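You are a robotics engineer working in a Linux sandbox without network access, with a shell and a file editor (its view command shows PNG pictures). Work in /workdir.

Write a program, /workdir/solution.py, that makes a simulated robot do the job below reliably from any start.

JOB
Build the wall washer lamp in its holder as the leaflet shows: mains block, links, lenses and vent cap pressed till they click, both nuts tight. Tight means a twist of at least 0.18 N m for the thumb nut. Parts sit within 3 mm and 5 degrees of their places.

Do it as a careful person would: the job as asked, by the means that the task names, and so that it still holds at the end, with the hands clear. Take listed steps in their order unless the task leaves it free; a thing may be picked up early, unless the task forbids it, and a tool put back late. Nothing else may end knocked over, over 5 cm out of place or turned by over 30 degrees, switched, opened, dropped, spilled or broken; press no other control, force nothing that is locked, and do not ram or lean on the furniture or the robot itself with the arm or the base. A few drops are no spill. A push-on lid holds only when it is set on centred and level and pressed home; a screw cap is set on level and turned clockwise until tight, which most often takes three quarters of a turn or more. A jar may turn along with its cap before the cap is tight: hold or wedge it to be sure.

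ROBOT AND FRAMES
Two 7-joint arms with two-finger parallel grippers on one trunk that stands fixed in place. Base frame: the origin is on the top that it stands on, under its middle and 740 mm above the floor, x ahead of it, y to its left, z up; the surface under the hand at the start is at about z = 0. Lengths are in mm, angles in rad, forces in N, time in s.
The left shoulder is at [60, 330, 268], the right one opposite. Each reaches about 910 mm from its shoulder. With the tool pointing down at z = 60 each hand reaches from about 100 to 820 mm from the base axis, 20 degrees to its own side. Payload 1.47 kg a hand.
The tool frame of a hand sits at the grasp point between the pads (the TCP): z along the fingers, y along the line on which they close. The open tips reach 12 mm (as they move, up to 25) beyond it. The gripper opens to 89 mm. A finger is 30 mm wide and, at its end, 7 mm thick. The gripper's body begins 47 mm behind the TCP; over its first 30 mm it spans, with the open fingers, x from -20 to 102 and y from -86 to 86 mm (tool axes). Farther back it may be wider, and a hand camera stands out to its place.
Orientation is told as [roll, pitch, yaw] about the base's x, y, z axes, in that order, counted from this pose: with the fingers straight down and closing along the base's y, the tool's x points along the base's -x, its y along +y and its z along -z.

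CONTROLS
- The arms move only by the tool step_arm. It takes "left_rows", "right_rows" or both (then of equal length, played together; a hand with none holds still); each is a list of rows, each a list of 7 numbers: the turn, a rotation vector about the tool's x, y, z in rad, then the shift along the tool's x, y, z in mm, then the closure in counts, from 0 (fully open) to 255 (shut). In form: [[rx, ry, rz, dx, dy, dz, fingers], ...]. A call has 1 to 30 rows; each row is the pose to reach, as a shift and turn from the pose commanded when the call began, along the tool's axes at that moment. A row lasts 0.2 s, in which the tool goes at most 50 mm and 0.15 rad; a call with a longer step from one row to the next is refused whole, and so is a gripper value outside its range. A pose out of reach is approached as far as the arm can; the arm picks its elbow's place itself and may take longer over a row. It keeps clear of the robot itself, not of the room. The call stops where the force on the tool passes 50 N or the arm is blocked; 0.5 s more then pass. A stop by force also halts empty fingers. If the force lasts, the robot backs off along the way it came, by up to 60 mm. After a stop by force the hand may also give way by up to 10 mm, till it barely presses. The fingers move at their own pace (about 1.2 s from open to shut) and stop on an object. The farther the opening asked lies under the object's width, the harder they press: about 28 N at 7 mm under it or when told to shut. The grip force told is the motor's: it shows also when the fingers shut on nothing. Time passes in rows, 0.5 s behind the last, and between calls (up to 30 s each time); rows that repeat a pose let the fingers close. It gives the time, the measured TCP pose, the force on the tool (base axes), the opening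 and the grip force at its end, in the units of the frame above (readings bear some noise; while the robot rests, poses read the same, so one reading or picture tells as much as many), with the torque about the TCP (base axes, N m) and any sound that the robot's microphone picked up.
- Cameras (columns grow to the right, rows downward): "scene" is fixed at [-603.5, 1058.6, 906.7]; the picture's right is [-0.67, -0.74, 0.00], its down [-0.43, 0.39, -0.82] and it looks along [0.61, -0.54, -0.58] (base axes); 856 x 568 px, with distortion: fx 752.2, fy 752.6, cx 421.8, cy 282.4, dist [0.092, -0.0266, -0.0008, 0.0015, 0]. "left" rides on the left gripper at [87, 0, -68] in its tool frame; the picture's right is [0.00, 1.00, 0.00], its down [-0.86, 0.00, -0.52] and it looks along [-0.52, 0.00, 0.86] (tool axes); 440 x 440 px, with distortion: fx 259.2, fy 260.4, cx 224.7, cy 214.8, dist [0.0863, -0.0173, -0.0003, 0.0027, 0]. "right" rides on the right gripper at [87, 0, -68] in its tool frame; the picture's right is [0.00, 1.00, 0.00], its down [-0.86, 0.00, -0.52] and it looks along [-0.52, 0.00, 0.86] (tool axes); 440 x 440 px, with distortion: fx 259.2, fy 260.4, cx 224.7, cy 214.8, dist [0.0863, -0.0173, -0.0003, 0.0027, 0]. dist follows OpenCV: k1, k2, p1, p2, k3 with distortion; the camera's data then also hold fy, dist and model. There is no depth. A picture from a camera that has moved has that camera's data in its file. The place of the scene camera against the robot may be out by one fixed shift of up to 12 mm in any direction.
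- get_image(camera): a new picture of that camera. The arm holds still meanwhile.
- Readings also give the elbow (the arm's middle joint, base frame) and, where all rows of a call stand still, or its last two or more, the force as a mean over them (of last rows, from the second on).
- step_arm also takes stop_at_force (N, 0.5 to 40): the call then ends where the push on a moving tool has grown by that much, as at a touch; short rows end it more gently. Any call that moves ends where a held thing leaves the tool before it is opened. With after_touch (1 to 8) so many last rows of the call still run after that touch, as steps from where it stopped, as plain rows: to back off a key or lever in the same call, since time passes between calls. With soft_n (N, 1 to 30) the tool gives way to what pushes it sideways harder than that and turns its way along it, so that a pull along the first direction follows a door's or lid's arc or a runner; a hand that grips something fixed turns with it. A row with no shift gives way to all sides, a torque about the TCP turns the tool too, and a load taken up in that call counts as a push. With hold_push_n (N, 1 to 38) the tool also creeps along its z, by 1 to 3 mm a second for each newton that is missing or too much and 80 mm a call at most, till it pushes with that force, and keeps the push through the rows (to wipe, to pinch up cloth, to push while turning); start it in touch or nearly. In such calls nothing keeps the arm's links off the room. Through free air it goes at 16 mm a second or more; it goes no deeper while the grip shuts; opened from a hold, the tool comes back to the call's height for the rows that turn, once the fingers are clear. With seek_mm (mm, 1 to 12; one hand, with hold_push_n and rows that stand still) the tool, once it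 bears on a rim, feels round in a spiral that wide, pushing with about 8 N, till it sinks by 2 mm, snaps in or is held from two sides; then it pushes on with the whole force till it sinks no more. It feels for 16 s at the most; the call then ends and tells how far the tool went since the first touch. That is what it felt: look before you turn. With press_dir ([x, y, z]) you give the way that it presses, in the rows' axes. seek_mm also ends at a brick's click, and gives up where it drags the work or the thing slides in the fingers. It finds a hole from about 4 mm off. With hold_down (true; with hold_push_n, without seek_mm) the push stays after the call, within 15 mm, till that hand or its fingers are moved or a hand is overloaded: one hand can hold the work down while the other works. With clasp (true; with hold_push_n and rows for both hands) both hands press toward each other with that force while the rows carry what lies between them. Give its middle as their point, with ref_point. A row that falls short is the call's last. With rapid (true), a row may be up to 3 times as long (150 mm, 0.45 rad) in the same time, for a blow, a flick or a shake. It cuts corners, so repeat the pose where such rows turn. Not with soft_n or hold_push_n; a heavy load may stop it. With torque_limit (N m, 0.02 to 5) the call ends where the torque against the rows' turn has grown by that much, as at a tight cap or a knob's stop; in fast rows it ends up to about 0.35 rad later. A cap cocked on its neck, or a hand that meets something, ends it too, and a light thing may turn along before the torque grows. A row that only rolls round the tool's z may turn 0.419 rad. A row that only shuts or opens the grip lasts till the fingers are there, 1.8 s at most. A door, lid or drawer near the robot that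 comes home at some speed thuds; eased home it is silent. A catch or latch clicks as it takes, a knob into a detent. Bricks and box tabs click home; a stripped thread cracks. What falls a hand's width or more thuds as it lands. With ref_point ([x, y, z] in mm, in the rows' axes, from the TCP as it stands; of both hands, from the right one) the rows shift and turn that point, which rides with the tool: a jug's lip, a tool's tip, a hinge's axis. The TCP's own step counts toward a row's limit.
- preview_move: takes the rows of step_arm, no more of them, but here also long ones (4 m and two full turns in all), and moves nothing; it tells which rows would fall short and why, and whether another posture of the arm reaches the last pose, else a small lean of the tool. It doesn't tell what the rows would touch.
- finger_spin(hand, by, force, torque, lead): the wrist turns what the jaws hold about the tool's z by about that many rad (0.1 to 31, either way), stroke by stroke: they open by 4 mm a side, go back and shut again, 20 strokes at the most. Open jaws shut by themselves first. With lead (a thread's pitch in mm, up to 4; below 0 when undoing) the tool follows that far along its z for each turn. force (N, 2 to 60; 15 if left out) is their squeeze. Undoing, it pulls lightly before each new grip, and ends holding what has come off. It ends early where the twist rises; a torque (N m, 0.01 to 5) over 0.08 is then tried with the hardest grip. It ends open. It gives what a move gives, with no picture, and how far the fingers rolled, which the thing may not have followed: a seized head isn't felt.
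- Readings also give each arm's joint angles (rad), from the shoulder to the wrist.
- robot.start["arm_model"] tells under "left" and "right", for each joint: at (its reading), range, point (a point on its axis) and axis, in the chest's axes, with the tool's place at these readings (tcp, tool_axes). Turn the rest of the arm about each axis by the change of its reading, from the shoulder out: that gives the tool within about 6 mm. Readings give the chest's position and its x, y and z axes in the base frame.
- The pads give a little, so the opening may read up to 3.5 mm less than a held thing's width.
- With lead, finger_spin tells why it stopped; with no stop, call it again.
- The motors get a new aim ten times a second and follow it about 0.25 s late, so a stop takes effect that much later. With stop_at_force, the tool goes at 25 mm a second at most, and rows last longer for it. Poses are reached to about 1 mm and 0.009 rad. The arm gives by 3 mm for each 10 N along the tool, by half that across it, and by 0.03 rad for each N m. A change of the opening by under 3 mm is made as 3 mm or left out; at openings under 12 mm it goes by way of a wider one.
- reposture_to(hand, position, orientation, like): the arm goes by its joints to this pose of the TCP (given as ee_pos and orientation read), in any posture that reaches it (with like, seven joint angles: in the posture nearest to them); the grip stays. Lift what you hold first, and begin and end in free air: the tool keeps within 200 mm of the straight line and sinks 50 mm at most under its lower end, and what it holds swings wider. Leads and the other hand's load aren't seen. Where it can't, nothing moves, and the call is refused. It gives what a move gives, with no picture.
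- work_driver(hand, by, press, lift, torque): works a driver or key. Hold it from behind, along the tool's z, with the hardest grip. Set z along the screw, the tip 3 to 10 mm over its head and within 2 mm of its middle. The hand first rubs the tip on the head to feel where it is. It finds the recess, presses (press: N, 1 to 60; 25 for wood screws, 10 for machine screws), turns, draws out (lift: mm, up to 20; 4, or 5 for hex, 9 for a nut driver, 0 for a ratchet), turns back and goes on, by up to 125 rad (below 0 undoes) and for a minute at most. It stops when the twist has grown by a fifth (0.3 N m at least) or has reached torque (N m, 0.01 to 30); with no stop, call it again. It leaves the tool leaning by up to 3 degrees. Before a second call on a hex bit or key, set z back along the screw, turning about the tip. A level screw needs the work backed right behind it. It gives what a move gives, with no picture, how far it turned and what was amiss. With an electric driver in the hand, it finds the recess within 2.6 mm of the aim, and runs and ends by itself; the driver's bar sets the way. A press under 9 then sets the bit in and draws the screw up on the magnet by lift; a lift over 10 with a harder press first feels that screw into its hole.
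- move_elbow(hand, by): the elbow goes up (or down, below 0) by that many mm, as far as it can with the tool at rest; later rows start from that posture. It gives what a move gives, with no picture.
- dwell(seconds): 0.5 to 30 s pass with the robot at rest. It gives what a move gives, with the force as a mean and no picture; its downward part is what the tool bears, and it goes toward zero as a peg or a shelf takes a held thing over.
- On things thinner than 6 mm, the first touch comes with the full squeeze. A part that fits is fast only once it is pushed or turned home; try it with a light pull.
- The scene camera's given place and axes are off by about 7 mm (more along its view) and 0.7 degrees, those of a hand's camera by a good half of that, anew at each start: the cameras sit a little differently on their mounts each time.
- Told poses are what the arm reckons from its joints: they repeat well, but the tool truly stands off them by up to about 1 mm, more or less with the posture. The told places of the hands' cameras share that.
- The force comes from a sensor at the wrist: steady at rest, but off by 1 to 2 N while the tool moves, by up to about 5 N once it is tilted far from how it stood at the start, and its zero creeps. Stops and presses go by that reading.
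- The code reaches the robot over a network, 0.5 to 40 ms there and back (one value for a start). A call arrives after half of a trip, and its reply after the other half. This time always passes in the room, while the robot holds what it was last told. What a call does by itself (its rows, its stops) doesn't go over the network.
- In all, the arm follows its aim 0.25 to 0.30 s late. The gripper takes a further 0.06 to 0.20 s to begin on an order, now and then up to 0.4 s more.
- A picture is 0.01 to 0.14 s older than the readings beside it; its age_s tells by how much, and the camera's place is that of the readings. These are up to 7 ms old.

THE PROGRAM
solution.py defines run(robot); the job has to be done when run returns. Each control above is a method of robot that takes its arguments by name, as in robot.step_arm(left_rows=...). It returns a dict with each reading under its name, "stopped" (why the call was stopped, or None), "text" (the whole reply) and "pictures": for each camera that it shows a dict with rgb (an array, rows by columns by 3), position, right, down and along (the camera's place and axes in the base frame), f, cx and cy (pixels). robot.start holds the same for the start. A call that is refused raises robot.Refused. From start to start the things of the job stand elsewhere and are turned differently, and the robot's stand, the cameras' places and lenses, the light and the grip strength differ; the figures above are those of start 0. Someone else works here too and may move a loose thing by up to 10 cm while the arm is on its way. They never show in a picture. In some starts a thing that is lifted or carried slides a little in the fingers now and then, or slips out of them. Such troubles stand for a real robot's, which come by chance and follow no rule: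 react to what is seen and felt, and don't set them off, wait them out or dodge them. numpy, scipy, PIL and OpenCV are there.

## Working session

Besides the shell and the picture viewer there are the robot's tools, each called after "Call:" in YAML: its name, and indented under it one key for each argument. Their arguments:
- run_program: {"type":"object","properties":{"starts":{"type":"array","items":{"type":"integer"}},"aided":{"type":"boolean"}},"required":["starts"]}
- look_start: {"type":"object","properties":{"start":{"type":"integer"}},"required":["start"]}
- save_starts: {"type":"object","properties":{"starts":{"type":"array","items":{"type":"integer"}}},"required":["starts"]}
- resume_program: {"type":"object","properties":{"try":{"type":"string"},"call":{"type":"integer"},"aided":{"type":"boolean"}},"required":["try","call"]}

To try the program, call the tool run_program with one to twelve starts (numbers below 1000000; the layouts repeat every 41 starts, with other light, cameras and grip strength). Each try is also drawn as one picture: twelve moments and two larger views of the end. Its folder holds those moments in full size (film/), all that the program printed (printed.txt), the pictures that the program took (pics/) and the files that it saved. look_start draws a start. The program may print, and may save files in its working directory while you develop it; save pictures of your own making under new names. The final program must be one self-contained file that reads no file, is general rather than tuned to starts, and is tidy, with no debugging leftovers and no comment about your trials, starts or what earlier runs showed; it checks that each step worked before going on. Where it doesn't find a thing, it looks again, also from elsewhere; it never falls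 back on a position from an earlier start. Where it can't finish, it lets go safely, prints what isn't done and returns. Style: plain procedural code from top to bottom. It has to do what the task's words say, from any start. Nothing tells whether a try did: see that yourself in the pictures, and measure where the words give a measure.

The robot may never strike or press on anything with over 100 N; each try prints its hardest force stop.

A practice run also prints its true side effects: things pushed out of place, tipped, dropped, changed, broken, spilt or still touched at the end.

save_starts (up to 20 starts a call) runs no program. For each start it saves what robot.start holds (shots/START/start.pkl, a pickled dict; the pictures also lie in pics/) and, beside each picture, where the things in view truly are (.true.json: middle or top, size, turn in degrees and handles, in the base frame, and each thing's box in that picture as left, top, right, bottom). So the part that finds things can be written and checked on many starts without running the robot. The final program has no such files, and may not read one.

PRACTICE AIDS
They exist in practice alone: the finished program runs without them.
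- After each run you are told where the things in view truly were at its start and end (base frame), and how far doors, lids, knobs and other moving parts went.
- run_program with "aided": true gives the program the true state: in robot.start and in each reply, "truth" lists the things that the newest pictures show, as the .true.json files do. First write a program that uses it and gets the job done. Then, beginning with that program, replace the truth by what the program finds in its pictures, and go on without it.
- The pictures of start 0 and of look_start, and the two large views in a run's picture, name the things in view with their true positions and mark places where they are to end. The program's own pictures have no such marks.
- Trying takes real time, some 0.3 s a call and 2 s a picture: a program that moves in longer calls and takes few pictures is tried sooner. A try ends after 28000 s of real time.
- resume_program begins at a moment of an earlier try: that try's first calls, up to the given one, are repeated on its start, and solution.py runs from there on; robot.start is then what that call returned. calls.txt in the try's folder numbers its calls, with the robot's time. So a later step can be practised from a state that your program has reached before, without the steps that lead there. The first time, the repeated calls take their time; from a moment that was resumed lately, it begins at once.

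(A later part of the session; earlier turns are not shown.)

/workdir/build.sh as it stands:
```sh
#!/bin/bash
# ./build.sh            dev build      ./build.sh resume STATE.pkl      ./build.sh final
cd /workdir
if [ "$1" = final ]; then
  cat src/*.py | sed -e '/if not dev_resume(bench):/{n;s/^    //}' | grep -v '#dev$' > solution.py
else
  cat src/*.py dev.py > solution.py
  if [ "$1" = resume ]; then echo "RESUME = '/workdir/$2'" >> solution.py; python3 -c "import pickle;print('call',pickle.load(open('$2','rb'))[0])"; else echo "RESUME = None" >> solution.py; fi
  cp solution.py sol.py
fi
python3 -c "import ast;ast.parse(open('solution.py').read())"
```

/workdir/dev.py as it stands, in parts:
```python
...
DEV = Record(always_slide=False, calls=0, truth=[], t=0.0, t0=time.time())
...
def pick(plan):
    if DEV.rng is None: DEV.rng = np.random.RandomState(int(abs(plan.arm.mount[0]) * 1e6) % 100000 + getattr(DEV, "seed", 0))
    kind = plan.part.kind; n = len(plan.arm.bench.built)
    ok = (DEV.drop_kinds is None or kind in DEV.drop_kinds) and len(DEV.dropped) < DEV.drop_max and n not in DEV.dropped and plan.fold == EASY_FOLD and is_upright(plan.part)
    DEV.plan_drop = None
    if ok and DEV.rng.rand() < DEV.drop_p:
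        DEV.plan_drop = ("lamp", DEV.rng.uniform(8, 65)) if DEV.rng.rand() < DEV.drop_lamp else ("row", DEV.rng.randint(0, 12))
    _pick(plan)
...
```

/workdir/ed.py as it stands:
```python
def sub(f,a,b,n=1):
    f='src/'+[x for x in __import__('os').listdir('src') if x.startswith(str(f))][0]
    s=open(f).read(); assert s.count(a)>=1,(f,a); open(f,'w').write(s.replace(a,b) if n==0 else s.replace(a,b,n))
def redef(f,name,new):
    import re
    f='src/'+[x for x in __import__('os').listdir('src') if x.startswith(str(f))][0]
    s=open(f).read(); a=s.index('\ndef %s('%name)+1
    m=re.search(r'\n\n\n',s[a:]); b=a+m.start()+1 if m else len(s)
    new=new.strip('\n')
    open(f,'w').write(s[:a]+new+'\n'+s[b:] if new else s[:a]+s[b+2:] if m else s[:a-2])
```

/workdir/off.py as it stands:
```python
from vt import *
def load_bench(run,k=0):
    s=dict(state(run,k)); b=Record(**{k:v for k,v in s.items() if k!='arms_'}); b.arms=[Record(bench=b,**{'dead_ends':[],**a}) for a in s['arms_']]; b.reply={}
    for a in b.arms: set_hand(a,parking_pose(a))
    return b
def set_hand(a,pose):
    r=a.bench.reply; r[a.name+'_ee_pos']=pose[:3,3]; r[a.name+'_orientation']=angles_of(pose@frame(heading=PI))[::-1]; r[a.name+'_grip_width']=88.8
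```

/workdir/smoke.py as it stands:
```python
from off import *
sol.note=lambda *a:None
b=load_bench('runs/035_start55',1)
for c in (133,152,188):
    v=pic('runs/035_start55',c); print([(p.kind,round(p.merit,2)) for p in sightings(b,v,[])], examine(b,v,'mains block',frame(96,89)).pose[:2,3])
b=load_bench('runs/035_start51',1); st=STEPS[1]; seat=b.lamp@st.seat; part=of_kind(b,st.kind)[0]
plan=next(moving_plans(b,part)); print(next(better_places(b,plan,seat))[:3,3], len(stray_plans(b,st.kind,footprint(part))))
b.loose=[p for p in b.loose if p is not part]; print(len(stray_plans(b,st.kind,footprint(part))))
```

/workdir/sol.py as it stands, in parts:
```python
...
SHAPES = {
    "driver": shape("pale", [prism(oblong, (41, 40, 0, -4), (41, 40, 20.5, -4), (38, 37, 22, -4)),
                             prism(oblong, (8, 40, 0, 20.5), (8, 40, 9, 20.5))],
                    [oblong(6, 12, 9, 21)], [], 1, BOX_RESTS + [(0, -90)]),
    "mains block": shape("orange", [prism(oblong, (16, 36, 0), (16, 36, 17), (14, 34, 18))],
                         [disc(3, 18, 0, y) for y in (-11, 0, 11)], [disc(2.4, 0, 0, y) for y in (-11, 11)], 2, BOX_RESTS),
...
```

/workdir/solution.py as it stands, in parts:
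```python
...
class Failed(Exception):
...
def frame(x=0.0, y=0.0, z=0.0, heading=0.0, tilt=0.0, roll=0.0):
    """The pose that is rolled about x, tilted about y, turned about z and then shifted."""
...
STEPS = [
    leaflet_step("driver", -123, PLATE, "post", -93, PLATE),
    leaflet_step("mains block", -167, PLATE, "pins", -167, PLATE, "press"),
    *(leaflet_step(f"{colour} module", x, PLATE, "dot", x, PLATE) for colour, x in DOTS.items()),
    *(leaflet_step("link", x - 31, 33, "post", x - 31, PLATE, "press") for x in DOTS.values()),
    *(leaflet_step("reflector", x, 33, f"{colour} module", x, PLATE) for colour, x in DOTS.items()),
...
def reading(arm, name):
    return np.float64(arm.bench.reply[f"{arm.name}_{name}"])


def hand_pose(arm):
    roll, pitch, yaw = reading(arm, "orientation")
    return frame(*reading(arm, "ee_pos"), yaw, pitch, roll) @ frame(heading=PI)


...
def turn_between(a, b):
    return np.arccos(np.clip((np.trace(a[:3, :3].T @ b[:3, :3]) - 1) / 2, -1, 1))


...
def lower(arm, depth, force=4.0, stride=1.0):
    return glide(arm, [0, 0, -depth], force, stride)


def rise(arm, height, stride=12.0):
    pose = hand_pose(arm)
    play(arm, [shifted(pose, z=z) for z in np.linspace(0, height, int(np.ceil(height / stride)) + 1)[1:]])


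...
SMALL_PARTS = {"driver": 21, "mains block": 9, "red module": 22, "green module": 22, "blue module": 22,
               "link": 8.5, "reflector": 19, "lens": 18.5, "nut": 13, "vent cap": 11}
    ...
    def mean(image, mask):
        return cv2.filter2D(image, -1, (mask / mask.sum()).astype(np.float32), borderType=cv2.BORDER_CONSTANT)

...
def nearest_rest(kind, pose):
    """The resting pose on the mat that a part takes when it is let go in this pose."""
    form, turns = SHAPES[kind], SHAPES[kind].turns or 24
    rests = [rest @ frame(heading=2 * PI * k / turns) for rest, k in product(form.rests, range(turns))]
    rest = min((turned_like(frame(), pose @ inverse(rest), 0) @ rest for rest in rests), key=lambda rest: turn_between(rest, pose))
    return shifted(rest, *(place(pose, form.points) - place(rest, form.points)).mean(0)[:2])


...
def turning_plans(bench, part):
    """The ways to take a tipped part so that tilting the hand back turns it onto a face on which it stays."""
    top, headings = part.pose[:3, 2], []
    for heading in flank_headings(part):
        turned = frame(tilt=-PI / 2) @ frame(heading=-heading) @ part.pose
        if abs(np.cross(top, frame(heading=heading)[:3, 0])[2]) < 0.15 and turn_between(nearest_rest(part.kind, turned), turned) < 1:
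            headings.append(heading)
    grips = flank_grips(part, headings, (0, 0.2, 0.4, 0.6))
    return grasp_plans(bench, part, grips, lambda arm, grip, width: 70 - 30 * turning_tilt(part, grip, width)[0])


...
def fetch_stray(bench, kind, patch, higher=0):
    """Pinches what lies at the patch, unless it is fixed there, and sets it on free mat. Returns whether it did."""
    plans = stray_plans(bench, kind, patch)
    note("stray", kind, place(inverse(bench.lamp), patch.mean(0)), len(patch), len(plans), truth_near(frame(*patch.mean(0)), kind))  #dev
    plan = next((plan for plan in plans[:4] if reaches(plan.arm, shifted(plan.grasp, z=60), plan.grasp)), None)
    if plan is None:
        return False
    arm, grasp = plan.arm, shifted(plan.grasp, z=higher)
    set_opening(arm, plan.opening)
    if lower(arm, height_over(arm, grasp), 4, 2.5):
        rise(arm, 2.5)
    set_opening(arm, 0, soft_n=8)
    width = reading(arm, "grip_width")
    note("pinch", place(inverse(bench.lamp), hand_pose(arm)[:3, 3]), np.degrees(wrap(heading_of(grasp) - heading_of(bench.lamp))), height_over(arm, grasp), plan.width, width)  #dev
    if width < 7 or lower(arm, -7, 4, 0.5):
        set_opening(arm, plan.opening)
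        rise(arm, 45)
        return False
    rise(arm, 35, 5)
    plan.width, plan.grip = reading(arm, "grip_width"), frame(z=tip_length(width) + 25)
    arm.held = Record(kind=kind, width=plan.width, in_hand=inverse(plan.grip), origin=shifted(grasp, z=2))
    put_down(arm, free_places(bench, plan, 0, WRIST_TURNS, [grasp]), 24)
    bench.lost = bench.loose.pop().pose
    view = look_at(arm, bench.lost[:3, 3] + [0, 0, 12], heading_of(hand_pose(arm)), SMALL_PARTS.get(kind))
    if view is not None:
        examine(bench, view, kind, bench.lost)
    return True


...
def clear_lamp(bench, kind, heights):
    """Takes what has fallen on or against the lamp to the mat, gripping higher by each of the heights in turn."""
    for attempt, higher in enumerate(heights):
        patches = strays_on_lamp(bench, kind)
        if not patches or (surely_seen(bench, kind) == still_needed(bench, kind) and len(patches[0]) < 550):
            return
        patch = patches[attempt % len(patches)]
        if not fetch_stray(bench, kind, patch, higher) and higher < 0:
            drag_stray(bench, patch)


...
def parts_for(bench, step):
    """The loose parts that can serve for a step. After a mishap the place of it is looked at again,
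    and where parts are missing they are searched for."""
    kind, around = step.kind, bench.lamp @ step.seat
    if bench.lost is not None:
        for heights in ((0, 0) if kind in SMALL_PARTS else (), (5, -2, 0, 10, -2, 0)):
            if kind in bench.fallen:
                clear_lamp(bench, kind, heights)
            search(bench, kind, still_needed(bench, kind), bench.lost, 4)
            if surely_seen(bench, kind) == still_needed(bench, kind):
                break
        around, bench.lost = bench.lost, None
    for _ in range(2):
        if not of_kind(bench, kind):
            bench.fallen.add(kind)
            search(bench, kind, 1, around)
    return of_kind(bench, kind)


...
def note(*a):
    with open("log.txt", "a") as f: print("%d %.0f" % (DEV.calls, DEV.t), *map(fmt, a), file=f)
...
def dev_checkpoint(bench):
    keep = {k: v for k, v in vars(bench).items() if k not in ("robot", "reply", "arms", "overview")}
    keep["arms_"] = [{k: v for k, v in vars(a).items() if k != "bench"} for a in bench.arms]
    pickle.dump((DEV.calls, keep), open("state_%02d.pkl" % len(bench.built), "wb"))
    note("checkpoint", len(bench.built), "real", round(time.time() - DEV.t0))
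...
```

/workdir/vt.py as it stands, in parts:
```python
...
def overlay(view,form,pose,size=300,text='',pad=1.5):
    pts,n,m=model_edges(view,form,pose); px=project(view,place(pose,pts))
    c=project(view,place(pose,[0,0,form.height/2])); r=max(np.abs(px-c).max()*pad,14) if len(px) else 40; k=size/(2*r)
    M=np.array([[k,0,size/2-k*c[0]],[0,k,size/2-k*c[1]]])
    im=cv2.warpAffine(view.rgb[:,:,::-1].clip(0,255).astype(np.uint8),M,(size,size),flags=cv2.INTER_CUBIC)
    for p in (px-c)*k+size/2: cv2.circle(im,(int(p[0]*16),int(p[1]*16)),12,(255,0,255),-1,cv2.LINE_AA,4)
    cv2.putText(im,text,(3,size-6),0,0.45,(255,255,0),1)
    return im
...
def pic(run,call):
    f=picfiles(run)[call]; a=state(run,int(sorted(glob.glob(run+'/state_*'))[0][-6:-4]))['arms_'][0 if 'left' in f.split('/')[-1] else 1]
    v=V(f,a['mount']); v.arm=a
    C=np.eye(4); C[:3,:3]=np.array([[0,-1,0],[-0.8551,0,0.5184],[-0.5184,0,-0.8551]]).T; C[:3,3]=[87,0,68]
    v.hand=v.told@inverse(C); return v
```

View /workdir/v/a.png

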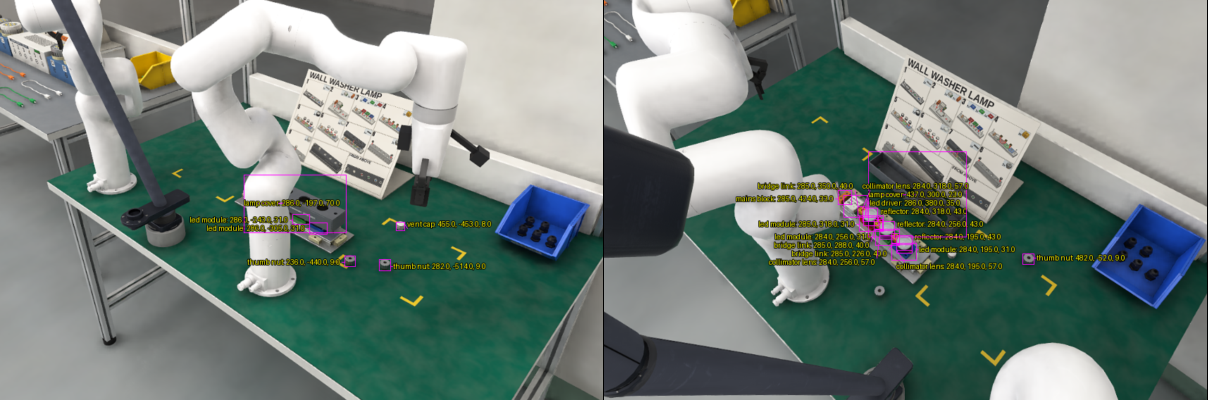

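```bash
cd /workdir && python3 - <<'EOF'
from ed import *
sub(7,'''        patch = patches[attempt % len(patches)]
''','''        patch = patches[attempt % len(patches)]
        patch = patch[np.argsort(np.linalg.norm(patch - patch.mean(0), axis=1))[:3800]]
''')
sub(7,'''    """Takes what has fallen on or against the lamp to the mat, gripping higher by each of the heights in turn."""''',
'''    """Takes what has fallen on or against the lamp to the mat, gripping it in the middle,
    higher by each of the heights in turn."""''')
sub(7,"    rise(arm, 35, 5)\n","    rise(arm, 35 if kind in SMALL_PARTS else 68, 5)\n")
sub(8,"for heights in ((0, 0) if kind in SMALL_PARTS else (), (5, -2, 0, 10, -2, 0)):","for heights in [(0, 0), (5, -2, 0, 10, -2, 0)] if kind in SMALL_PARTS else [(), (30, 15, 0)]:")
s=open('dev.py').read().replace("DEV.rng.uniform(8, 65)","DEV.rng.uniform(*getattr(DEV, 'lamp_v', (8, 65)))"); open('dev.py','w').write(s)
EOF
./build.sh resume runs/039_start152/state_14.pkl; echo 'DEV.drop_p, DEV.drop_lamp, DEV.drop_max, DEV.drop_kinds, DEV.lamp_v = 1.0, 1.0, 1, ["cover"], (0.9, 1.0)
STEPS[15:] = []' >> solution.py; sed -n '/checkpoint 14/,$p' runs/039_start152/log.txt | head -12 | cut -c1-150
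```

```text
call 815
815 1145 checkpoint 14 real 616
815 1145 == plan cover left [ 416.83 -163.73] 63
820 1155 gauge stud 0.93 [0.75 1.8  0.  ] 
823 1158 gauge stud 0.94 [ 0.75 -1.33  0.  ] 
826 1160 looked cover [ 416.83 -163.73] (([ 417.52 -163.81] 0.00 0.88 | off [ 0.7 -0.6  0.8] turn -0 tilt 0)) (0.75)
830 1163 pregrasp [0.43 1.09] 1.00 74 43.31
834 1169 gripped 58.30 23.50 [ 0.    0.14 -0.16] | off [ 0.7 -0.6  0.7] turn -1 tilt 0
839 1176 DELIBERATE row cover [-42.25   0.24  96.  ]
840 1178 DROP cover [ 286.9 -201.3  133.9] 48.70 None
840 1178 TROUBLE the cover left the fingers
846 1190 search cover 0 1 ()
849 1192 search cover 0 1 ()
```

```bash
cd /workdir && python3 - <<'EOF'
from ed import *
sub(7,"patch = patch[np.argsort(np.linalg.norm(patch - patch.mean(0), axis=1))[:3800]]","out = np.linalg.norm(patch - patch.mean(0), axis=1)\n        patch = patch[out < out.min() + 41]")
EOF
./build.sh resume runs/039_start152/state_14.pkl; echo 'DEV.drop_p, DEV.drop_lamp, DEV.drop_max, DEV.drop_kinds, DEV.lamp_v = 1.0, 1.0, 1, ["cover"], (0.9, 1.0)
STEPS[15:] = []' >> solution.py
```

```text
call 815
```

Call:
resume_program:
  try: "runs/039_start152"
  call: 815
  aided: true

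```text
start 152: the program ran to its end; ended at 1562 s after 306 calls; force stops 0; side effects: none; picture: runs/040_start152/film.png
truly, at the start (base frame, mm): led driver middle [280.0, 243.0, 11.0], turned 100.0 degrees; led module middle [88.0, 93.0, 7.0], turned -56.0 degrees; reflector middle [285.0, -692.0, 10.0], turned -63.0 degrees; led module middle [248.0, 43.0, 7.0], turned -69.0 degrees; reflector middle [173.0, -142.0, 10.0], turned 117.0 degrees; led module middle [115.0, -219.0, 7.0], turned -5.0 degrees; reflector middle [414.0, -530.0, 10.0], turned 27.0 degrees; lamp cover middle [417.0, -160.0, 26.0], turned -92.0 degrees; mains block middle [74.0, -114.0, 9.0], turned -120.0 degrees; bridge link middle [494.0, -44.0, 7.0], turned -43.0 degrees; collimator lens middle [172.0, -639.0, 8.0], turned -75.0 degrees; bridge link middle [389.0, 298.0, 7.0], turned -16.0 degrees; collimator lens middle [418.0, -600.0, 8.0], turned 42.0 degrees; bridge link middle [339.0, 145.0, 7.0], turned 12.0 degrees; collimator lens middle [436.0, -382.0, 8.0], turned 84.0 degrees; thumb nut middle [236.0, -440.0, 9.0], turned -62.0 degrees
truly, at the end (base frame, mm): lamp cover middle [286.0, -196.0, 50.0], turned -90.0 degrees; collimator lens middle [286.0, -305.0, 57.0], turned 81.0 degrees; collimator lens middle [285.0, -243.0, 57.0], turned 177.0 degrees; collimator lens middle [287.0, -181.0, 57.0], turned 171.0 degrees; thumb nut middle [236.0, -440.0, 9.0], turned -62.0 degrees; thumb nut middle [282.0, -514.0, 9.0], turned 154.0 degrees; vent cap middle [455.0, -453.0, 8.0], turned 47.0 degrees
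Stopped: no cover is to be seen. Not built in: cover.
```

```bash
cd /workdir && grep -v "search cover" runs/040_start152/log.txt | cut -c1-190 | head -40
```

```text
815 0 resumed
819 1147 checkpoint 14 real 338
819 1147 == plan cover left [ 416.83 -163.73] 63
821 1152 straighten right [-0.74 -0.57 -0.3   2.24 -0.16  1.45  0.17]
827 1159 gauge stud 0.91 [0.9  1.79 0.  ] 
830 1162 gauge stud 0.95 [ 1.   -1.36  0.  ] 
833 1164 looked cover [ 416.83 -163.73] (([ 417.74 -163.74] 0.00 0.89 | off [ 0.8 -0.8  0.8] turn -0 tilt 0)) (0.77)
837 1166 pregrasp [0.27 1.13] 1.00 74 43.31
841 1173 gripped 58.30 23.50 [-0.24 -0.32 -0.16] | off [ 0.9 -0.2  0.8] turn -1 tilt 0
845 1178 DELIBERATE lamp cover [-42.05   0.21  96.  ]
846 1180 DROP cover [ 285.8 -200.4  133.5] 48.70 None
846 1180 TROUBLE the cover left the fingers
867 1215 straighten right [ 0.55 -1.7   0.55  3.06  0.89  1.33 -0.67]
874 1222 stray cover [-48.4    1.09  75.  ] 5971 52 | T lamp cover [284.0, -197.0] yaw -89.0 tilt 4 z [24.0, 96.0]
879 1232 pinch [-48.5    2.22 117.6 ] -180.00 -0.52 68.18 0.00
885 1241 stray cover [-48.78   1.41  75.  ] 5935 45 | T lamp cover [284.0, -197.0] yaw -89.0 tilt 4 z [24.0, 96.0]
890 1252 pinch [-48.99   3.42 102.4 ] -180.00 -0.53 69.04 0.00
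896 1260 stray cover [-42.97   2.6   71.  ] 5812 61 | T lamp cover [286.0, -196.0] yaw -90.0 tilt 0 z [24.0, 75.0]
901 1273 pinch [-42.78   5.27  90.2 ] 0.00 1.91 67.38 0.00
908 1285 straighten right [-0.36 -0.66 -0.55  2.23 -0.33  1.51  0.36]
986 1392 straighten right [-0.29 -0.7  -0.59  2.23 -0.37  1.52  0.4 ]
1091 1530 straighten right [-0.56 -0.61 -0.43  2.24 -0.25  1.48  0.27]
1119 1559 TROUBLE FINAL no cover is to be seen
1121 1562 end real 479
```

```bash
cd /workdir && python3 - <<'EOF'
from ed import *
sub(7,"and higher < 0:\n            drag_stray","and higher < 0 and kind in SMALL_PARTS:\n            drag_stray")
sub(8,"[(), (30, 15, 0)]","[(), (-16, 0, -16)]")
EOF
./build.sh resume runs/039_start152/state_14.pkl; echo 'DEV.drop_p, DEV.drop_lamp, DEV.drop_max, DEV.drop_kinds, DEV.lamp_v = 1.0, 1.0, 1, ["cover"], (0.9, 1.0)
STEPS[15:] = []' >> solution.py
```

```text
call 815
```

Call:
resume_program:
  try: "runs/039_start152"
  call: 815
  aided: true

```text
start 152: the program ran to its end; ended at 1567 s after 307 calls; force stops 0; side effects: none; picture: runs/041_start152/film.png
truly, at the start (base frame, mm): led driver middle [280.0, 243.0, 11.0], turned 100.0 degrees; led module middle [88.0, 93.0, 7.0], turned -56.0 degrees; reflector middle [285.0, -692.0, 10.0], turned -63.0 degrees; led module middle [248.0, 43.0, 7.0], turned -69.0 degrees; reflector middle [173.0, -142.0, 10.0], turned 117.0 degrees; led module middle [115.0, -219.0, 7.0], turned -5.0 degrees; reflector middle [414.0, -530.0, 10.0], turned 27.0 degrees; lamp cover middle [417.0, -160.0, 26.0], turned -92.0 degrees; mains block middle [74.0, -114.0, 9.0], turned -120.0 degrees; bridge link middle [494.0, -44.0, 7.0], turned -43.0 degrees; collimator lens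 middle [172.0, -639.0, 8.0], turned -75.0 degrees; bridge link middle [389.0, 298.0, 7.0], turned -16.0 degrees; collimator lens middle [418.0, -600.0, 8.0], turned 42.0 degrees; bridge link middle [339.0, 145.0, 7.0], turned 12.0 degrees; collimator lens middle [436.0, -382.0, 8.0], turned 84.0 degrees; thumb nut middle [236.0, -440.0, 9.0], turned -62.0 degrees
truly, at the end (base frame, mm): reflector middle [287.0, -305.0, 43.0], turned 94.0 degrees; led module middle [286.0, -243.0, 31.0], turned -90.0 degrees; led module middle [286.0, -305.0, 31.0], turned 90.0 degrees; lamp cover middle [290.0, -196.0, 60.0], turned -88.0 degrees; thumb nut middle [236.0, -440.0, 9.0], turned -62.0 degrees; thumb nut middle [282.0, -514.0, 9.0], turned 154.0 degrees; vent cap middle [455.0, -453.0, 8.0], turned 47.0 degrees
Stopped: no cover is to be seen. Not built in: cover.
```

```bash
cd /workdir && grep -v -E "search cover|straighten" runs/041_start152/log.txt | cut -c1-170 | sed -n '8,40p'
```

```text
838 1171 gripped 58.10 23.00 [ 0.18 -0.07  0.24] | off [ 0.5 -1.   0.7] turn -0 tilt 0
842 1176 DELIBERATE lamp cover [-42.23   0.39  96.  ]
843 1178 DROP cover [ 287.5 -200.3  133.5] 48.70 None
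843 1178 TROUBLE the cover left the fingers
868 1217 stray cover [-35.36   2.59  57.  ] 5574 33 | T lamp cover [286.0, -198.0] yaw -90.0 tilt 4 z [23.0, 96.0]
873 1229 pinch [-35.79   3.52  71.7 ] 0.00 0.08 70.49 58.30
883 1243 stray cover [-35.7    6.04  57.  ] 5576 43 | T lamp cover [290.0, -196.0] yaw -88.0 tilt 4 z [23.0, 96.0]
888 1255 pinch [-36.58   4.52  87.8 ] -180.00 -0.44 67.60 58.30
895 1265 stray cover [-35.81   6.36  57.  ] 5576 43 | T lamp cover [290.0, -196.0] yaw -88.0 tilt 4 z [23.0, 96.0]
900 1276 pinch [-35.58   4.22  72.4 ] 0.00 0.34 68.44 58.30
1120 1564 TROUBLE FINAL no cover is to be seen
1122 1567 end real 144
```

```bash
cd /workdir && python3 - <<'EOF'
from ed import *
sub(7,"    if width < 7 or lower(arm, -7, 4, 0.5):","    pull, lift = (4, 35) if kind in SMALL_PARTS else (10, 68)\n    if width < 7 or lower(arm, -7, pull, 0.5):\n        note('stuck', hand_pose(arm)[:3, 3] - grasp[:3, 3], reading(arm, 'ft_force'))  #dev")
sub(7,"rise(arm, 35 if kind in SMALL_PARTS else 68, 5)","rise(arm, lift, 5)")
EOF
./build.sh resume runs/039_start152/state_14.pkl; echo 'DEV.drop_p, DEV.drop_lamp, DEV.drop_max, DEV.drop_kinds, DEV.lamp_v = 1.0, 1.0, 1, ["cover"], (0.9, 1.0)
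STEPS[15:] = []' >> solution.py
```

```text
call 815
```

Call:
resume_program:
  try: "runs/039_start152"
  call: 815
  aided: true

```text
start 152: the program ran to its end; ended at 1337 s after 125 calls; force stops 0; side effects: none; picture: runs/042_start152/film.png
truly, at the start (base frame, mm): led driver middle [280.0, 243.0, 11.0], turned 100.0 degrees; led module middle [88.0, 93.0, 7.0], turned -56.0 degrees; reflector middle [285.0, -692.0, 10.0], turned -63.0 degrees; led module middle [248.0, 43.0, 7.0], turned -69.0 degrees; reflector middle [173.0, -142.0, 10.0], turned 117.0 degrees; led module middle [115.0, -219.0, 7.0], turned -5.0 degrees; reflector middle [414.0, -530.0, 10.0], turned 27.0 degrees; lamp cover middle [417.0, -160.0, 26.0], turned -92.0 degrees; mains block middle [74.0, -114.0, 9.0], turned -120.0 degrees; bridge link middle [494.0, -44.0, 7.0], turned -43.0 degrees; collimator lens middle [172.0, -639.0, 8.0], turned -75.0 degrees; bridge link middle [389.0, 298.0, 7.0], turned -16.0 degrees; collimator lens middle [418.0, -600.0, 8.0], turned 42.0 degrees; bridge link middle [339.0, 145.0, 7.0], turned 12.0 degrees; collimator lens middle [436.0, -382.0, 8.0], turned 84.0 degrees; thumb nut middle [236.0, -440.0, 9.0], turned -62.0 degrees
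truly, at the end (base frame, mm): lamp cover middle [285.0, -195.0, 50.0], turned -90.0 degrees; collimator lens middle [286.0, -304.0, 57.0], turned 81.0 degrees; collimator lens middle [285.0, -243.0, 57.0], turned 177.0 degrees; collimator lens middle [287.0, -180.0, 57.0], turned 171.0 degrees; thumb nut middle [236.0, -440.0, 9.0], turned -62.0 degrees; thumb nut middle [282.0, -514.0, 9.0], turned 154.0 degrees; vent cap middle [455.0, -453.0, 8.0], turned 47.0 degrees
The lamp is built.
```

```bash
cd /workdir && grep -v -E "search cover|straighten" runs/042_start152/log.txt | cut -c1-170 | sed -n '8,40p'
```

```text
837 1170 gripped 58.10 22.60 [-0.4  -0.09  0.64] | off [ 0.8 -0.9  0.8] turn -0 tilt 0
841 1176 DELIBERATE lamp cover [-42.27   0.28  96.  ]
842 1178 DROP cover [ 286.7 -202.4  132.3] 49.70 None
842 1178 TROUBLE the cover left the fingers
867 1218 stray cover [-38.18   2.91  69.  ] 5839 51 | T lamp cover [287.0, -196.0] yaw -90.0 tilt 4 z [23.0, 96.0]
872 1230 pinch [-37.39   3.33  71.6 ] 0.00 -0.57 67.92 58.10
879 1252 put [0.3  0.   0.38] [91.67  0.  ] [-0.22  0.12  0.42  2.52 -0.11  0.52 -1.51]
885 1258 looked cover [ 445.31 -245.03] () (0.48)
896 1270 == plan cover right [ 446.54 -249.15] 61
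899 1274 gauge stud 0.94 [-0.29  0.57  0.  ] 
902 1277 gauge stud 0.97 [-0.29  0.03  0.  ] | T finned lamp base [285.0, -200.0] yaw -90.0 tilt 0 z [6.0, 82.0]
906 1283 looked cover [ 446.54 -249.15] (([ 445.94 -249.18] 0.00 0.97 | off [ 0.5 -0.1  0.8] turn -0 tilt 0)) (0.95)
910 1286 pregrasp [ 0.07 -0.35] 0.99 74 43.31
913 1292 gripped 58.10 22.20 [-0.49 -0.24 -0.26] | off [0.5 0.3 0.7] turn 0 tilt 0
920 1303 hover 0 (0 0 0) 0 | off [-0.2  0.  -5.7] turn -0 tilt 1 SLIP
926 1314 poke 0 4 [-0.45  0.07 17.7 ] 0.06 
927 1317 poke 0 10 [-0.45  0.07  5.3 ] 0.12 
932 1327 top cover [ 0.14 -0.03  0.65]
934 1328 check cover True | off [ 0.1 -0.2  0.8] turn 0 tilt 0
940 1337 end real 70
```

```bash
cd /workdir && cp -r src src_042 && ./build.sh && python3 smoke.py | tail -2 && ./build.sh final && python3 lint.py solution.py | grep -v -E "shadows .* (x|y|colour)$"; grep -n -i -E "note\(|DEV|truth|dev_|open\(|pickle|imwrite|#dev|start [0-9]|trial" solution.py; wc solution.py; awk 'length>132' solution.py | wc -l; grep -n "#" solution.py; sed -n '/^def fetch_stray/,/^def fetch_unclear/p;/^def clear_lamp/,/^def inspect/p;/^def parts_for/,/^def do_step/p;/^def run/,$p' solution.py
```

```text
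[410.   490.    27.04] 0
38
unused []
long lines [1426]
 1986 12423 97118 solution.py
1
29:# ---------------------------------------------------------------- geometry
90:# ---------------------------------------------------------------- the lamp and its parts
162:# ---------------------------------------------------------------- pictures
253:# ---------------------------------------------------------------- fitting shapes to pictures
455:# ---------------------------------------------------------------- obstacles
559:# ---------------------------------------------------------------- moving the arms
850:# ---------------------------------------------------------------- finding things
1109:# ---------------------------------------------------------------- looking around
1280:# ---------------------------------------------------------------- planning grasps
1464:# ---------------------------------------------------------------- picking up and putting down
1619:# ---------------------------------------------------------------- getting lost parts back
1740:# ---------------------------------------------------------------- building
def fetch_stray(bench, kind, patch, higher=0):
    """Pinches what lies at the patch, unless it is fixed there, and sets it on free mat. Returns whether it did."""
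    plans = stray_plans(bench, kind, patch)
    plan = next((plan for plan in plans[:4] if reaches(plan.arm, shifted(plan.grasp, z=60), plan.grasp)), None)
    if plan is None:
        return False
    arm, grasp = plan.arm, shifted(plan.grasp, z=higher)
    set_opening(arm, plan.opening)
    if lower(arm, height_over(arm, grasp), 4, 2.5):
        rise(arm, 2.5)
    set_opening(arm, 0, soft_n=8)
    width = reading(arm, "grip_width")
    pull, lift = (4, 35) if kind in SMALL_PARTS else (10, 68)
    if width < 7 or lower(arm, -7, pull, 0.5):
        set_opening(arm, plan.opening)
        rise(arm, 45)
        return False
    rise(arm, lift, 5)
    plan.width, plan.grip = reading(arm, "grip_width"), frame(z=tip_length(width) + 25)
    arm.held = Record(kind=kind, width=plan.width, in_hand=inverse(plan.grip), origin=shifted(grasp, z=2))
    put_down(arm, free_places(bench, plan, 0, WRIST_TURNS, [grasp]), 24)
    bench.lost = bench.loose.pop().pose
    view = look_at(arm, bench.lost[:3, 3] + [0, 0, 12], heading_of(hand_pose(arm)), SMALL_PARTS.get(kind))
    if view is not None:
        examine(bench, view, kind, bench.lost)
    return True


def fetch_unclear(bench, view, kind, spot):
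def clear_lamp(bench, kind, heights):
    """Takes what has fallen on or against the lamp to the mat, gripping it in the middle,
    higher by each of the heights in turn."""
    for attempt, higher in enumerate(heights):
        patches = strays_on_lamp(bench, kind)
        if not patches or (surely_seen(bench, kind) == still_needed(bench, kind) and len(patches[0]) < 550):
            return
        patch = patches[attempt % len(patches)]
        out = np.linalg.norm(patch - patch.mean(0), axis=1)
        patch = patch[out < out.min() + 41]
        if not fetch_stray(bench, kind, patch, higher) and higher < 0 and kind in SMALL_PARTS:
            drag_stray(bench, patch)


def inspect(bench, kind, spot):
def parts_for(bench, step):
    """The loose parts that can serve for a step. After a mishap the place of it is looked at again,
    and where parts are missing they are searched for."""
    kind, around = step.kind, bench.lamp @ step.seat
    if bench.lost is not None:
        for heights in [(0, 0), (5, -2, 0, 10, -2, 0)] if kind in SMALL_PARTS else [(), (-16, 0, -16)]:
            if kind in bench.fallen:
                clear_lamp(bench, kind, heights)
            search(bench, kind, still_needed(bench, kind), bench.lost, 4)
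            if surely_seen(bench, kind) == still_needed(bench, kind):
                break
        around, bench.lost = bench.lost, None
    for _ in range(2):
        if not of_kind(bench, kind):
            bench.fallen.add(kind)
            search(bench, kind, 1, around)
    return of_kind(bench, kind)


def do_step(bench, step):
def run(robot):
    bench = Record(robot=robot, reply=robot.start, heard="", lamp=None, loose=[], built=[], lost=None, searches=0,
                   fallen=set(), overview=None)
    bench.arms = [make_arm(bench, "left", 1), make_arm(bench, "right", -1)]
    bench.tall = robot_blocks(bench.arms)
    try:
        survey(bench)
        for step in STEPS[len(bench.built):]:
            remember_lamp(do_step(bench, step))
        print("The lamp is built.")
    except (Failed, robot.Refused) as trouble:
        print(f"Stopped: {trouble}. Not built in: {', '.join(step.kind for step in STEPS[len(bench.built):])}.")
    withdraw(bench)
```

```bash
cd /workdir && sed -n 1426p solution.py && python3 - <<'EOF'
from ed import *
sub(7,'''    """Takes what has fallen on or against the lamp to the mat, gripping it in the middle,
    higher by each of the heights in turn."""''','''    """Takes what has fallen on or against the lamp to the mat, gripping it in the middle, higher by each of
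    the heights in turn. A small part that even a low grip does not catch is drawn off the lamp's side."""''')
sub(7,'''        if abs(np.cross(top, frame(heading=heading)[:3, 0])[2]) < 0.15 and turn_between(nearest_rest(part.kind, turned), turned) < 1:
''','''        in_line = abs(np.cross(top, frame(heading=heading)[:3, 0])[2]) < 0.15
        if in_line and turn_between(nearest_rest(part.kind, turned), turned) < 1:
''')
sub(8,'''        for step in STEPS[len(bench.built):]:
            dev_checkpoint(bench)  #dev
''','''        for step in STEPS:
            if step is not STEPS[len(bench.built)]: continue  #dev
            dev_checkpoint(bench)  #dev
''')
EOF
./build.sh resume runs/039_start152/state_14.pkl; cat >> solution.py <<'EOF'
_feel_top, _clicked, DEV.faked = feel_top, clicked, set()
def feel_top(arm, part):
    h = _feel_top(arm, part)
    if part.kind in ("cover", "nut") and part.kind not in DEV.faked:
        DEV.faked.add(part.kind); note("FAKE high", part.kind); return h + 5
    return h
def clicked(bench):
    return _clicked(bench) and len(bench.built) != 17
EOF
```

```text
        if abs(np.cross(top, frame(heading=heading)[:3, 0])[2]) < 0.15 and turn_between(nearest_rest(part.kind, turned), turned) < 1:
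call 815
```

Call:
resume_program:
  try: "runs/039_start152"
  call: 815
  aided: true

```text
start 152: the program ran to its end; ended at 2550 s after 601 calls; force stops 0; side effects: none; picture: runs/043_start152/film.png
truly, at the start (base frame, mm): led driver middle [280.0, 243.0, 11.0], turned 100.0 degrees; led module middle [88.0, 93.0, 7.0], turned -56.0 degrees; reflector middle [285.0, -692.0, 10.0], turned -63.0 degrees; led module middle [248.0, 43.0, 7.0], turned -69.0 degrees; reflector middle [173.0, -142.0, 10.0], turned 117.0 degrees; led module middle [115.0, -219.0, 7.0], turned -5.0 degrees; reflector middle [414.0, -530.0, 10.0], turned 27.0 degrees; lamp cover middle [417.0, -160.0, 26.0], turned -92.0 degrees; mains block middle [74.0, -114.0, 9.0], turned -120.0 degrees; bridge link middle [494.0, -44.0, 7.0], turned -43.0 degrees; collimator lens middle [172.0, -639.0, 8.0], turned -75.0 degrees; bridge link middle [389.0, 298.0, 7.0], turned -16.0 degrees; collimator lens middle [418.0, -600.0, 8.0], turned 42.0 degrees; bridge link middle [339.0, 145.0, 7.0], turned 12.0 degrees; collimator lens middle [436.0, -382.0, 8.0], turned 84.0 degrees; thumb nut middle [236.0, -440.0, 9.0], turned -62.0 degrees
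truly, at the end (base frame, mm): lamp cover middle [285.0, -197.0, 49.0], turned -90.0 degrees; collimator lens middle [285.0, -304.0, 57.0], turned 81.0 degrees; collimator lens middle [285.0, -242.0, 57.0], turned 177.0 degrees; collimator lens middle [286.0, -180.0, 57.0], turned 171.0 degrees; thumb nut middle [284.0, -348.0, 75.0], turned 119.0 degrees; thumb nut middle [285.0, -52.0, 75.0], turned -160.0 degrees; vent cap middle [286.0, -111.0, 74.0], turned 157.0 degrees
The lamp is built.
```

```bash
cd /workdir && grep -v -E "search|straighten|gauge|pregrasp|hover|preview|identify" runs/043_start152/log.txt | cut -c1-150 | head -70
```

```text
815 0 resumed
819 1147 checkpoint 14 real 2
819 1147 == plan cover left [ 416.83 -163.73] 63
830 1162 looked cover [ 416.83 -163.73] (([ 417.69 -163.8 ] 0.00 0.91 | off [ 0.7 -0.8  0.8] turn -0 tilt 0)) (0.82)
838 1171 gripped 58.10 22.70 [-0.11  0.29 -0.36] | off [ 0.7 -0.5  0.8] turn -0 tilt 0
852 1192 poke 0 4 [-0.1  -0.93  0.2 ] -0.03 
857 1202 top cover [ 0.21 -0.83  0.45]
857 1202 FAKE high cover
863 1214 TROUBLE the cover did not go home
868 1226 put [0.6 0.3 0.6] [-45.84   0.  ] [ 0.42  0.93  0.7   1.43 -0.65  1.02 -0.45]
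870 1228 == plan cover left [ 445.63 -174.6 ] 66
880 1237 looked cover [ 445.63 -174.6 ] (([ 445.5  -175.36] 0.00 0.86 | off [ 0.1 -0.1  0.8] turn -1 tilt 0)) (0.71)
887 1246 gripped 58.10 22.40 [-0.31 -0.17 -0.16] | off [ 1.1 -0.2  0.7] turn -1 tilt 0
899 1265 poke 0 4 [ 1.04 -0.34  0.1 ] -0.17 
904 1274 top cover [ 0.85 -0.03  0.75]
906 1275 check cover True | off [ 1.7 -0.6  0.8] turn -1 tilt 0
910 1278 checkpoint 15 real 53
910 1278 == plan nut right [ 281.87 -514.  ] 64
925 1304 looked nut [ 281.87 -514.  ] (([ 281.66 -514.19] 0.00 0.68 | off [-0.1 -0.4  0. ] turn 0 tilt 0)) (0.68)
934 1315 gripped 25.70 27.40 [-0.23  0.33 -0.4 ] | off [-0.1 -0.7  1. ] turn 0 tilt 0
942 1327 poke 0 4 [-0.16 -0.69 15.3 ] 0.13 
943 1329 poke 0 10 [-0.56 -0.89 14.8 ] 0.13 
948 1337 slide nut -0.80
956 1344 poke 0 4 [ 1.04  0.21 15.9 ] -0.16 
963 1351 poke 1 4 [ 0.24  0.21 15.2 ] -0.16 
964 1352 poke 1 10 [-0.16 -0.29 14.7 ] -0.16 
967 1356 poke 2 4 [-0.46 -0.49 14.2 ] 0.35 
968 1357 poke 2 10 [-0.66 -0.59 14.  ] 0.35 
971 1360 poke 3 4 [ 0.74 -0.89 15.7 ] -0.16 
972 1362 poke 3 10 [ 0.14 -1.19 15.1 ] -0.16 
979 1368 poke 4 4 [-0.36  0.11 14.6 ] 0.35 
980 1370 poke 4 10 [-0.26  0.21 14.6 ] 0.35 
985 1375 poke 5 4 [-0.56 -0.29 14.2 ] 0.30 
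986 1377 poke 5 10 [-0.46 -0.49 14.3 ] 0.41 
989 1380 poke 6 4 [ 1.24  0.01 15.6 ] -0.10 
990 1381 poke 6 10 [ 1.34 -0.59 15.5 ] -0.16 
994 1386 poke 7 4 [-1.26  0.71  7.1 ] 0.30 
995 1388 poke 7 10 [-1.26  0.71  7.1 ] 0.41 
996 1452 spin 2.60 None (: 19.897 strokes: 7)
997 1513 spin -0.40 None (: 15.708 strokes: 6)
999 1538 !! finger_spin () the twist at the wrist rose to the torque asked for
999 1538 spin 2.20 the twist at the wrist rose to the torque asked for (: 2.321 strokes: 3 stopped: the twist at the wrist rose to the torque asked fo
1001 1541 !! step_arm () stopped in row 4 (right hand): the torque grew by the amount asked; the commanded pose is now the measured one
1001 1541 twist stopped in row 4 (right hand): the torque grew by the amount asked; the commanded pose is now the measured one 0.01 25.20 27.80
1006 1549 top nut [ 1.02 -1.48  0.4 ]
1006 1549 FAKE high nut
1010 1620 undo 3.10 None (: -16.93 strokes: 6) 38.40
1011 1695 undo 6.10 None (: -15.708 strokes: 6) 38.40
1012 1726 !! finger_spin () it has come off its thread and is still held
1012 1726 undo 12.20 it has come off its thread and is still held (: -6.283 strokes: 3 stopped: it has come off its thread and is still held) 25.20
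1015 1732 TROUBLE the nut did not go home
1021 1750 put [0.4  0.1  0.98] [0.   0.17] [-0.58 -0.15 -0.18  2.9  -0.06  0.39  0.04]
1023 1752 == plan nut right [ 270.34 -524.69] 68
1034 1766 looked nut [ 270.34 -524.69] (([ 269.97 -524.62] 0.00 0.67 | off [ 0.  -0.4  0. ] turn 0 tilt 0)) (0.67)
1043 1778 gripped 25.20 27.30 [-0.32 -0.17  0.5 ] | off [-0.3  0.5  0. ] turn 0 tilt 0
1053 1791 poke 0 4 [-0.16  0.14 16.  ] -0.28 
1058 1799 slide nut 0.10
1062 1803 poke 0 4 [-0.16  0.14 15.9 ] -0.28 
1069 1809 poke 1 4 [ 0.64 -0.46 16.5 ] 0.13 
1072 1812 poke 2 4 [-0.76 -0.06 15.2 ] 0.13 
1073 1814 poke 2 10 [-1.16 -0.06 14.9 ] 0.13 
1079 1820 poke 3 4 [-0.46 -0.26 14.9 ] -0.28 
1080 1822 poke 3 10 [-0.46 -0.36 15.  ] -0.39 
1083 1824 poke 4 4 [-0.66  0.14 15.4 ] 0.24 
1084 1826 poke 4 10 [-1.16  0.04 15.3 ] 0.24 
1091 1833 poke 5 4 [-1.06 -1.06 15.7 ] 0.24 
1092 1834 poke 5 10 [-1.06 -0.96 15.5 ] 0.24 
1096 1838 poke 6 4 [ 1.34 -0.06 16.5 ] -0.28 
1099 1841 poke 7 4 [-1.06 -0.06 15.1 ] 0.24 
1100 1843 poke 7 10 [-1.46 -0.16 15.  ] 0.24 
```

```bash
cd /workdir && tail -22 runs/043_start152/log.txt | grep -v -E "gauge|pregrasp|hover|looked|identify" | cut -c1-120 | tail -14; cat > t28.py <<'EOF'
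from off import *
sol.note=lambda *a:None
R=[]
for run in sorted(glob.glob('runs/03[6789]_*')):
    k=0;P=[]
    for l in open(run+'/log.txt'):
        w=l.split()
        if len(w)<3: continue
        if w[2]=='==': P=[]
        if w[2]=='gauge': c=int(w[0]); off=np.array(l.split('[')[1].split(']')[0].split(),float)
        if w[2]=='gripped': pass
        if w[2]=='poke': P.append((w[4],np.array(l.split('[')[1].split(']')[0].split(),float)))
        if w[2]=='check':
            if w[3]=='nut':
                v=pic(run,c); R.append((run,c,v,v.arm['lamp']@STEPS[k].feature_at,off,P[-1][1],len([p for p in P if p[0]=='4'])))
            k+=1
pickle.dump(R,open('nuts.pkl','wb'))
ims=[overlay(r[2],SHAPES['stud'],r[3]@frame(*r[4]),200,'%d %s'%(r[6],r[5][:2].round(1)),2.2) for r in sorted(R,key=lambda r:-r[6])[:6]+R[:6]]
cv2.imwrite('v/a.png',np.vstack([np.hstack(ims[:6]),np.hstack(ims[6:])])); print(len(R),np.mean([r[5] for r in R],0),np.std([r[5] for r in R],0))
EOF
python3 t28.py
```

```text
1363 2470 == plan vent cap right [ 455.05 -452.59] 67
1379 2489 gripped 21.60 22.50 [-0.11  0.1   0.21] | off [-0.1  0.1 -0. ] turn 0 tilt 0
1387 2502 poke 0 4 [ 0.01 -0.77  6.3 ] 0.18 
1388 2504 poke 0 10 [-0.59 -0.77  5.  ] 0.13 heard: snap
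1389 2506 press 12 [ 286.1 -111.2   98.2] heard: snap
1390 2508 press 20 [ 286.1 -111.1   98.2] heard: snap
1395 2515 top vent cap [-0.28 -0.47  0.5 ]
1396 2518 press 24 [ 286.3 -111.   106.6] heard: snap
1397 2521 press 32 [ 286.7 -110.4  106.5] heard: snap
1398 2524 press 40 [ 286.6 -110.7  106.5] heard: snap
1399 2527 press 40 [ 286.8 -110.5  106.5] heard: snap
1408 2539 check vent cap False | off [0.3 0.7 0.6] turn 0 tilt 0
1414 2548 straighten right [-0.46 -0.64 -0.49  2.24 -0.29  1.49  0.31]
1416 2550 end real 671Traceback (most recent call last):
  File "/workdir/t28.py", line 15, in <module>
    v=pic(run,c); R.append((run,c,v,v.arm['lamp']@STEPS[k].feature_at,off,P[-1][1],len([p for p in P if p[0]=='4'])))
  File "/workdir/vt.py", line 22, in pic
    f=picfiles(run)[call]; a=state(run,int(sorted(glob.glob(run+'/state_*'))[0][-6:-4]))['arms_'][0 if 'left' in f.split('/')[-1] else 1]
      ~~~~~~~~~~~~~^^^^^^
KeyError: 761
```

View /workdir/v/a.png

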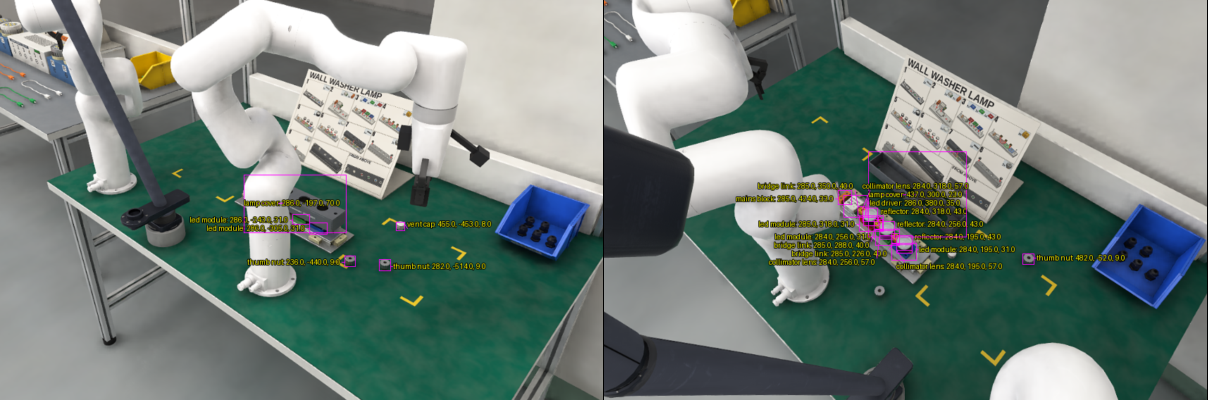

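```bash
cd /workdir && ls && wc -l src/* && cat build.sh
```

```text
allpos.py
bench_survey.py
build.sh
cal0.py
cal1.py
cal5.npy
chk.sh
col0.pkl
col1.pkl
crop.py
dev.py
dsum.py
e.py
e1.py
e2.py
e3.py
ed.py
exp1.py
exp2.py
exp3.py
exp4.py
exp5.py
exp6.py
exp7.py
gauges.pkl
geo.py
gst.py
hov.py
ik.py
kin0.py
lab.py
lamps.pkl
lint.py
mast.py
mont.py
mos.py
o0.txt
o1.txt
off.py
pics
pr.py
runs
shots
side.py
smoke.py
sol.py
solution.py
src
src_036
src_037
src_042
src_bak8
start0
stats.py
summ.py
t1.py
t10.py
t11.py
t12.py
t13.py
t14.py
t15.py
t16.py
t17.py
t18.py
t19.py
t2.py
t20.py
t21.py
t22.py
t23.py
t24.py
t25.py
t26.py
t27.py
t28.py
t3.py
t4.py
t5.py
t6.py
t7.py
t8.py
t9.py
track.py
v
vt.py
xlib.py
   159 src/1_base.py
   294 src/2_vision.py
   104 src/3_room.py
   295 src/4_arm.py
   260 src/5_find.py
   174 src/6_look.py
   477 src/7_pick.py
   268 src/8_build.py
  2031 total
#!/bin/bash
# ./build.sh            dev build      ./build.sh resume STATE.pkl      ./build.sh final
cd /workdir
if [ "$1" = final ]; then
  cat src/*.py | sed -e '/if not dev_resume(bench):/{n;s/^    //}' | grep -v '#dev$' > solution.py
else
  cat src/*.py dev.py > solution.py
  if [ "$1" = resume ]; then echo "RESUME = '/workdir/$2'" >> solution.py; python3 -c "import pickle;print('call',pickle.load(open('$2','rb'))[0])"; else echo "RESUME = None" >> solution.py; fi
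  cp solution.py sol.py
fi
python3 -c "import ast;ast.parse(open('solution.py').read())"
```

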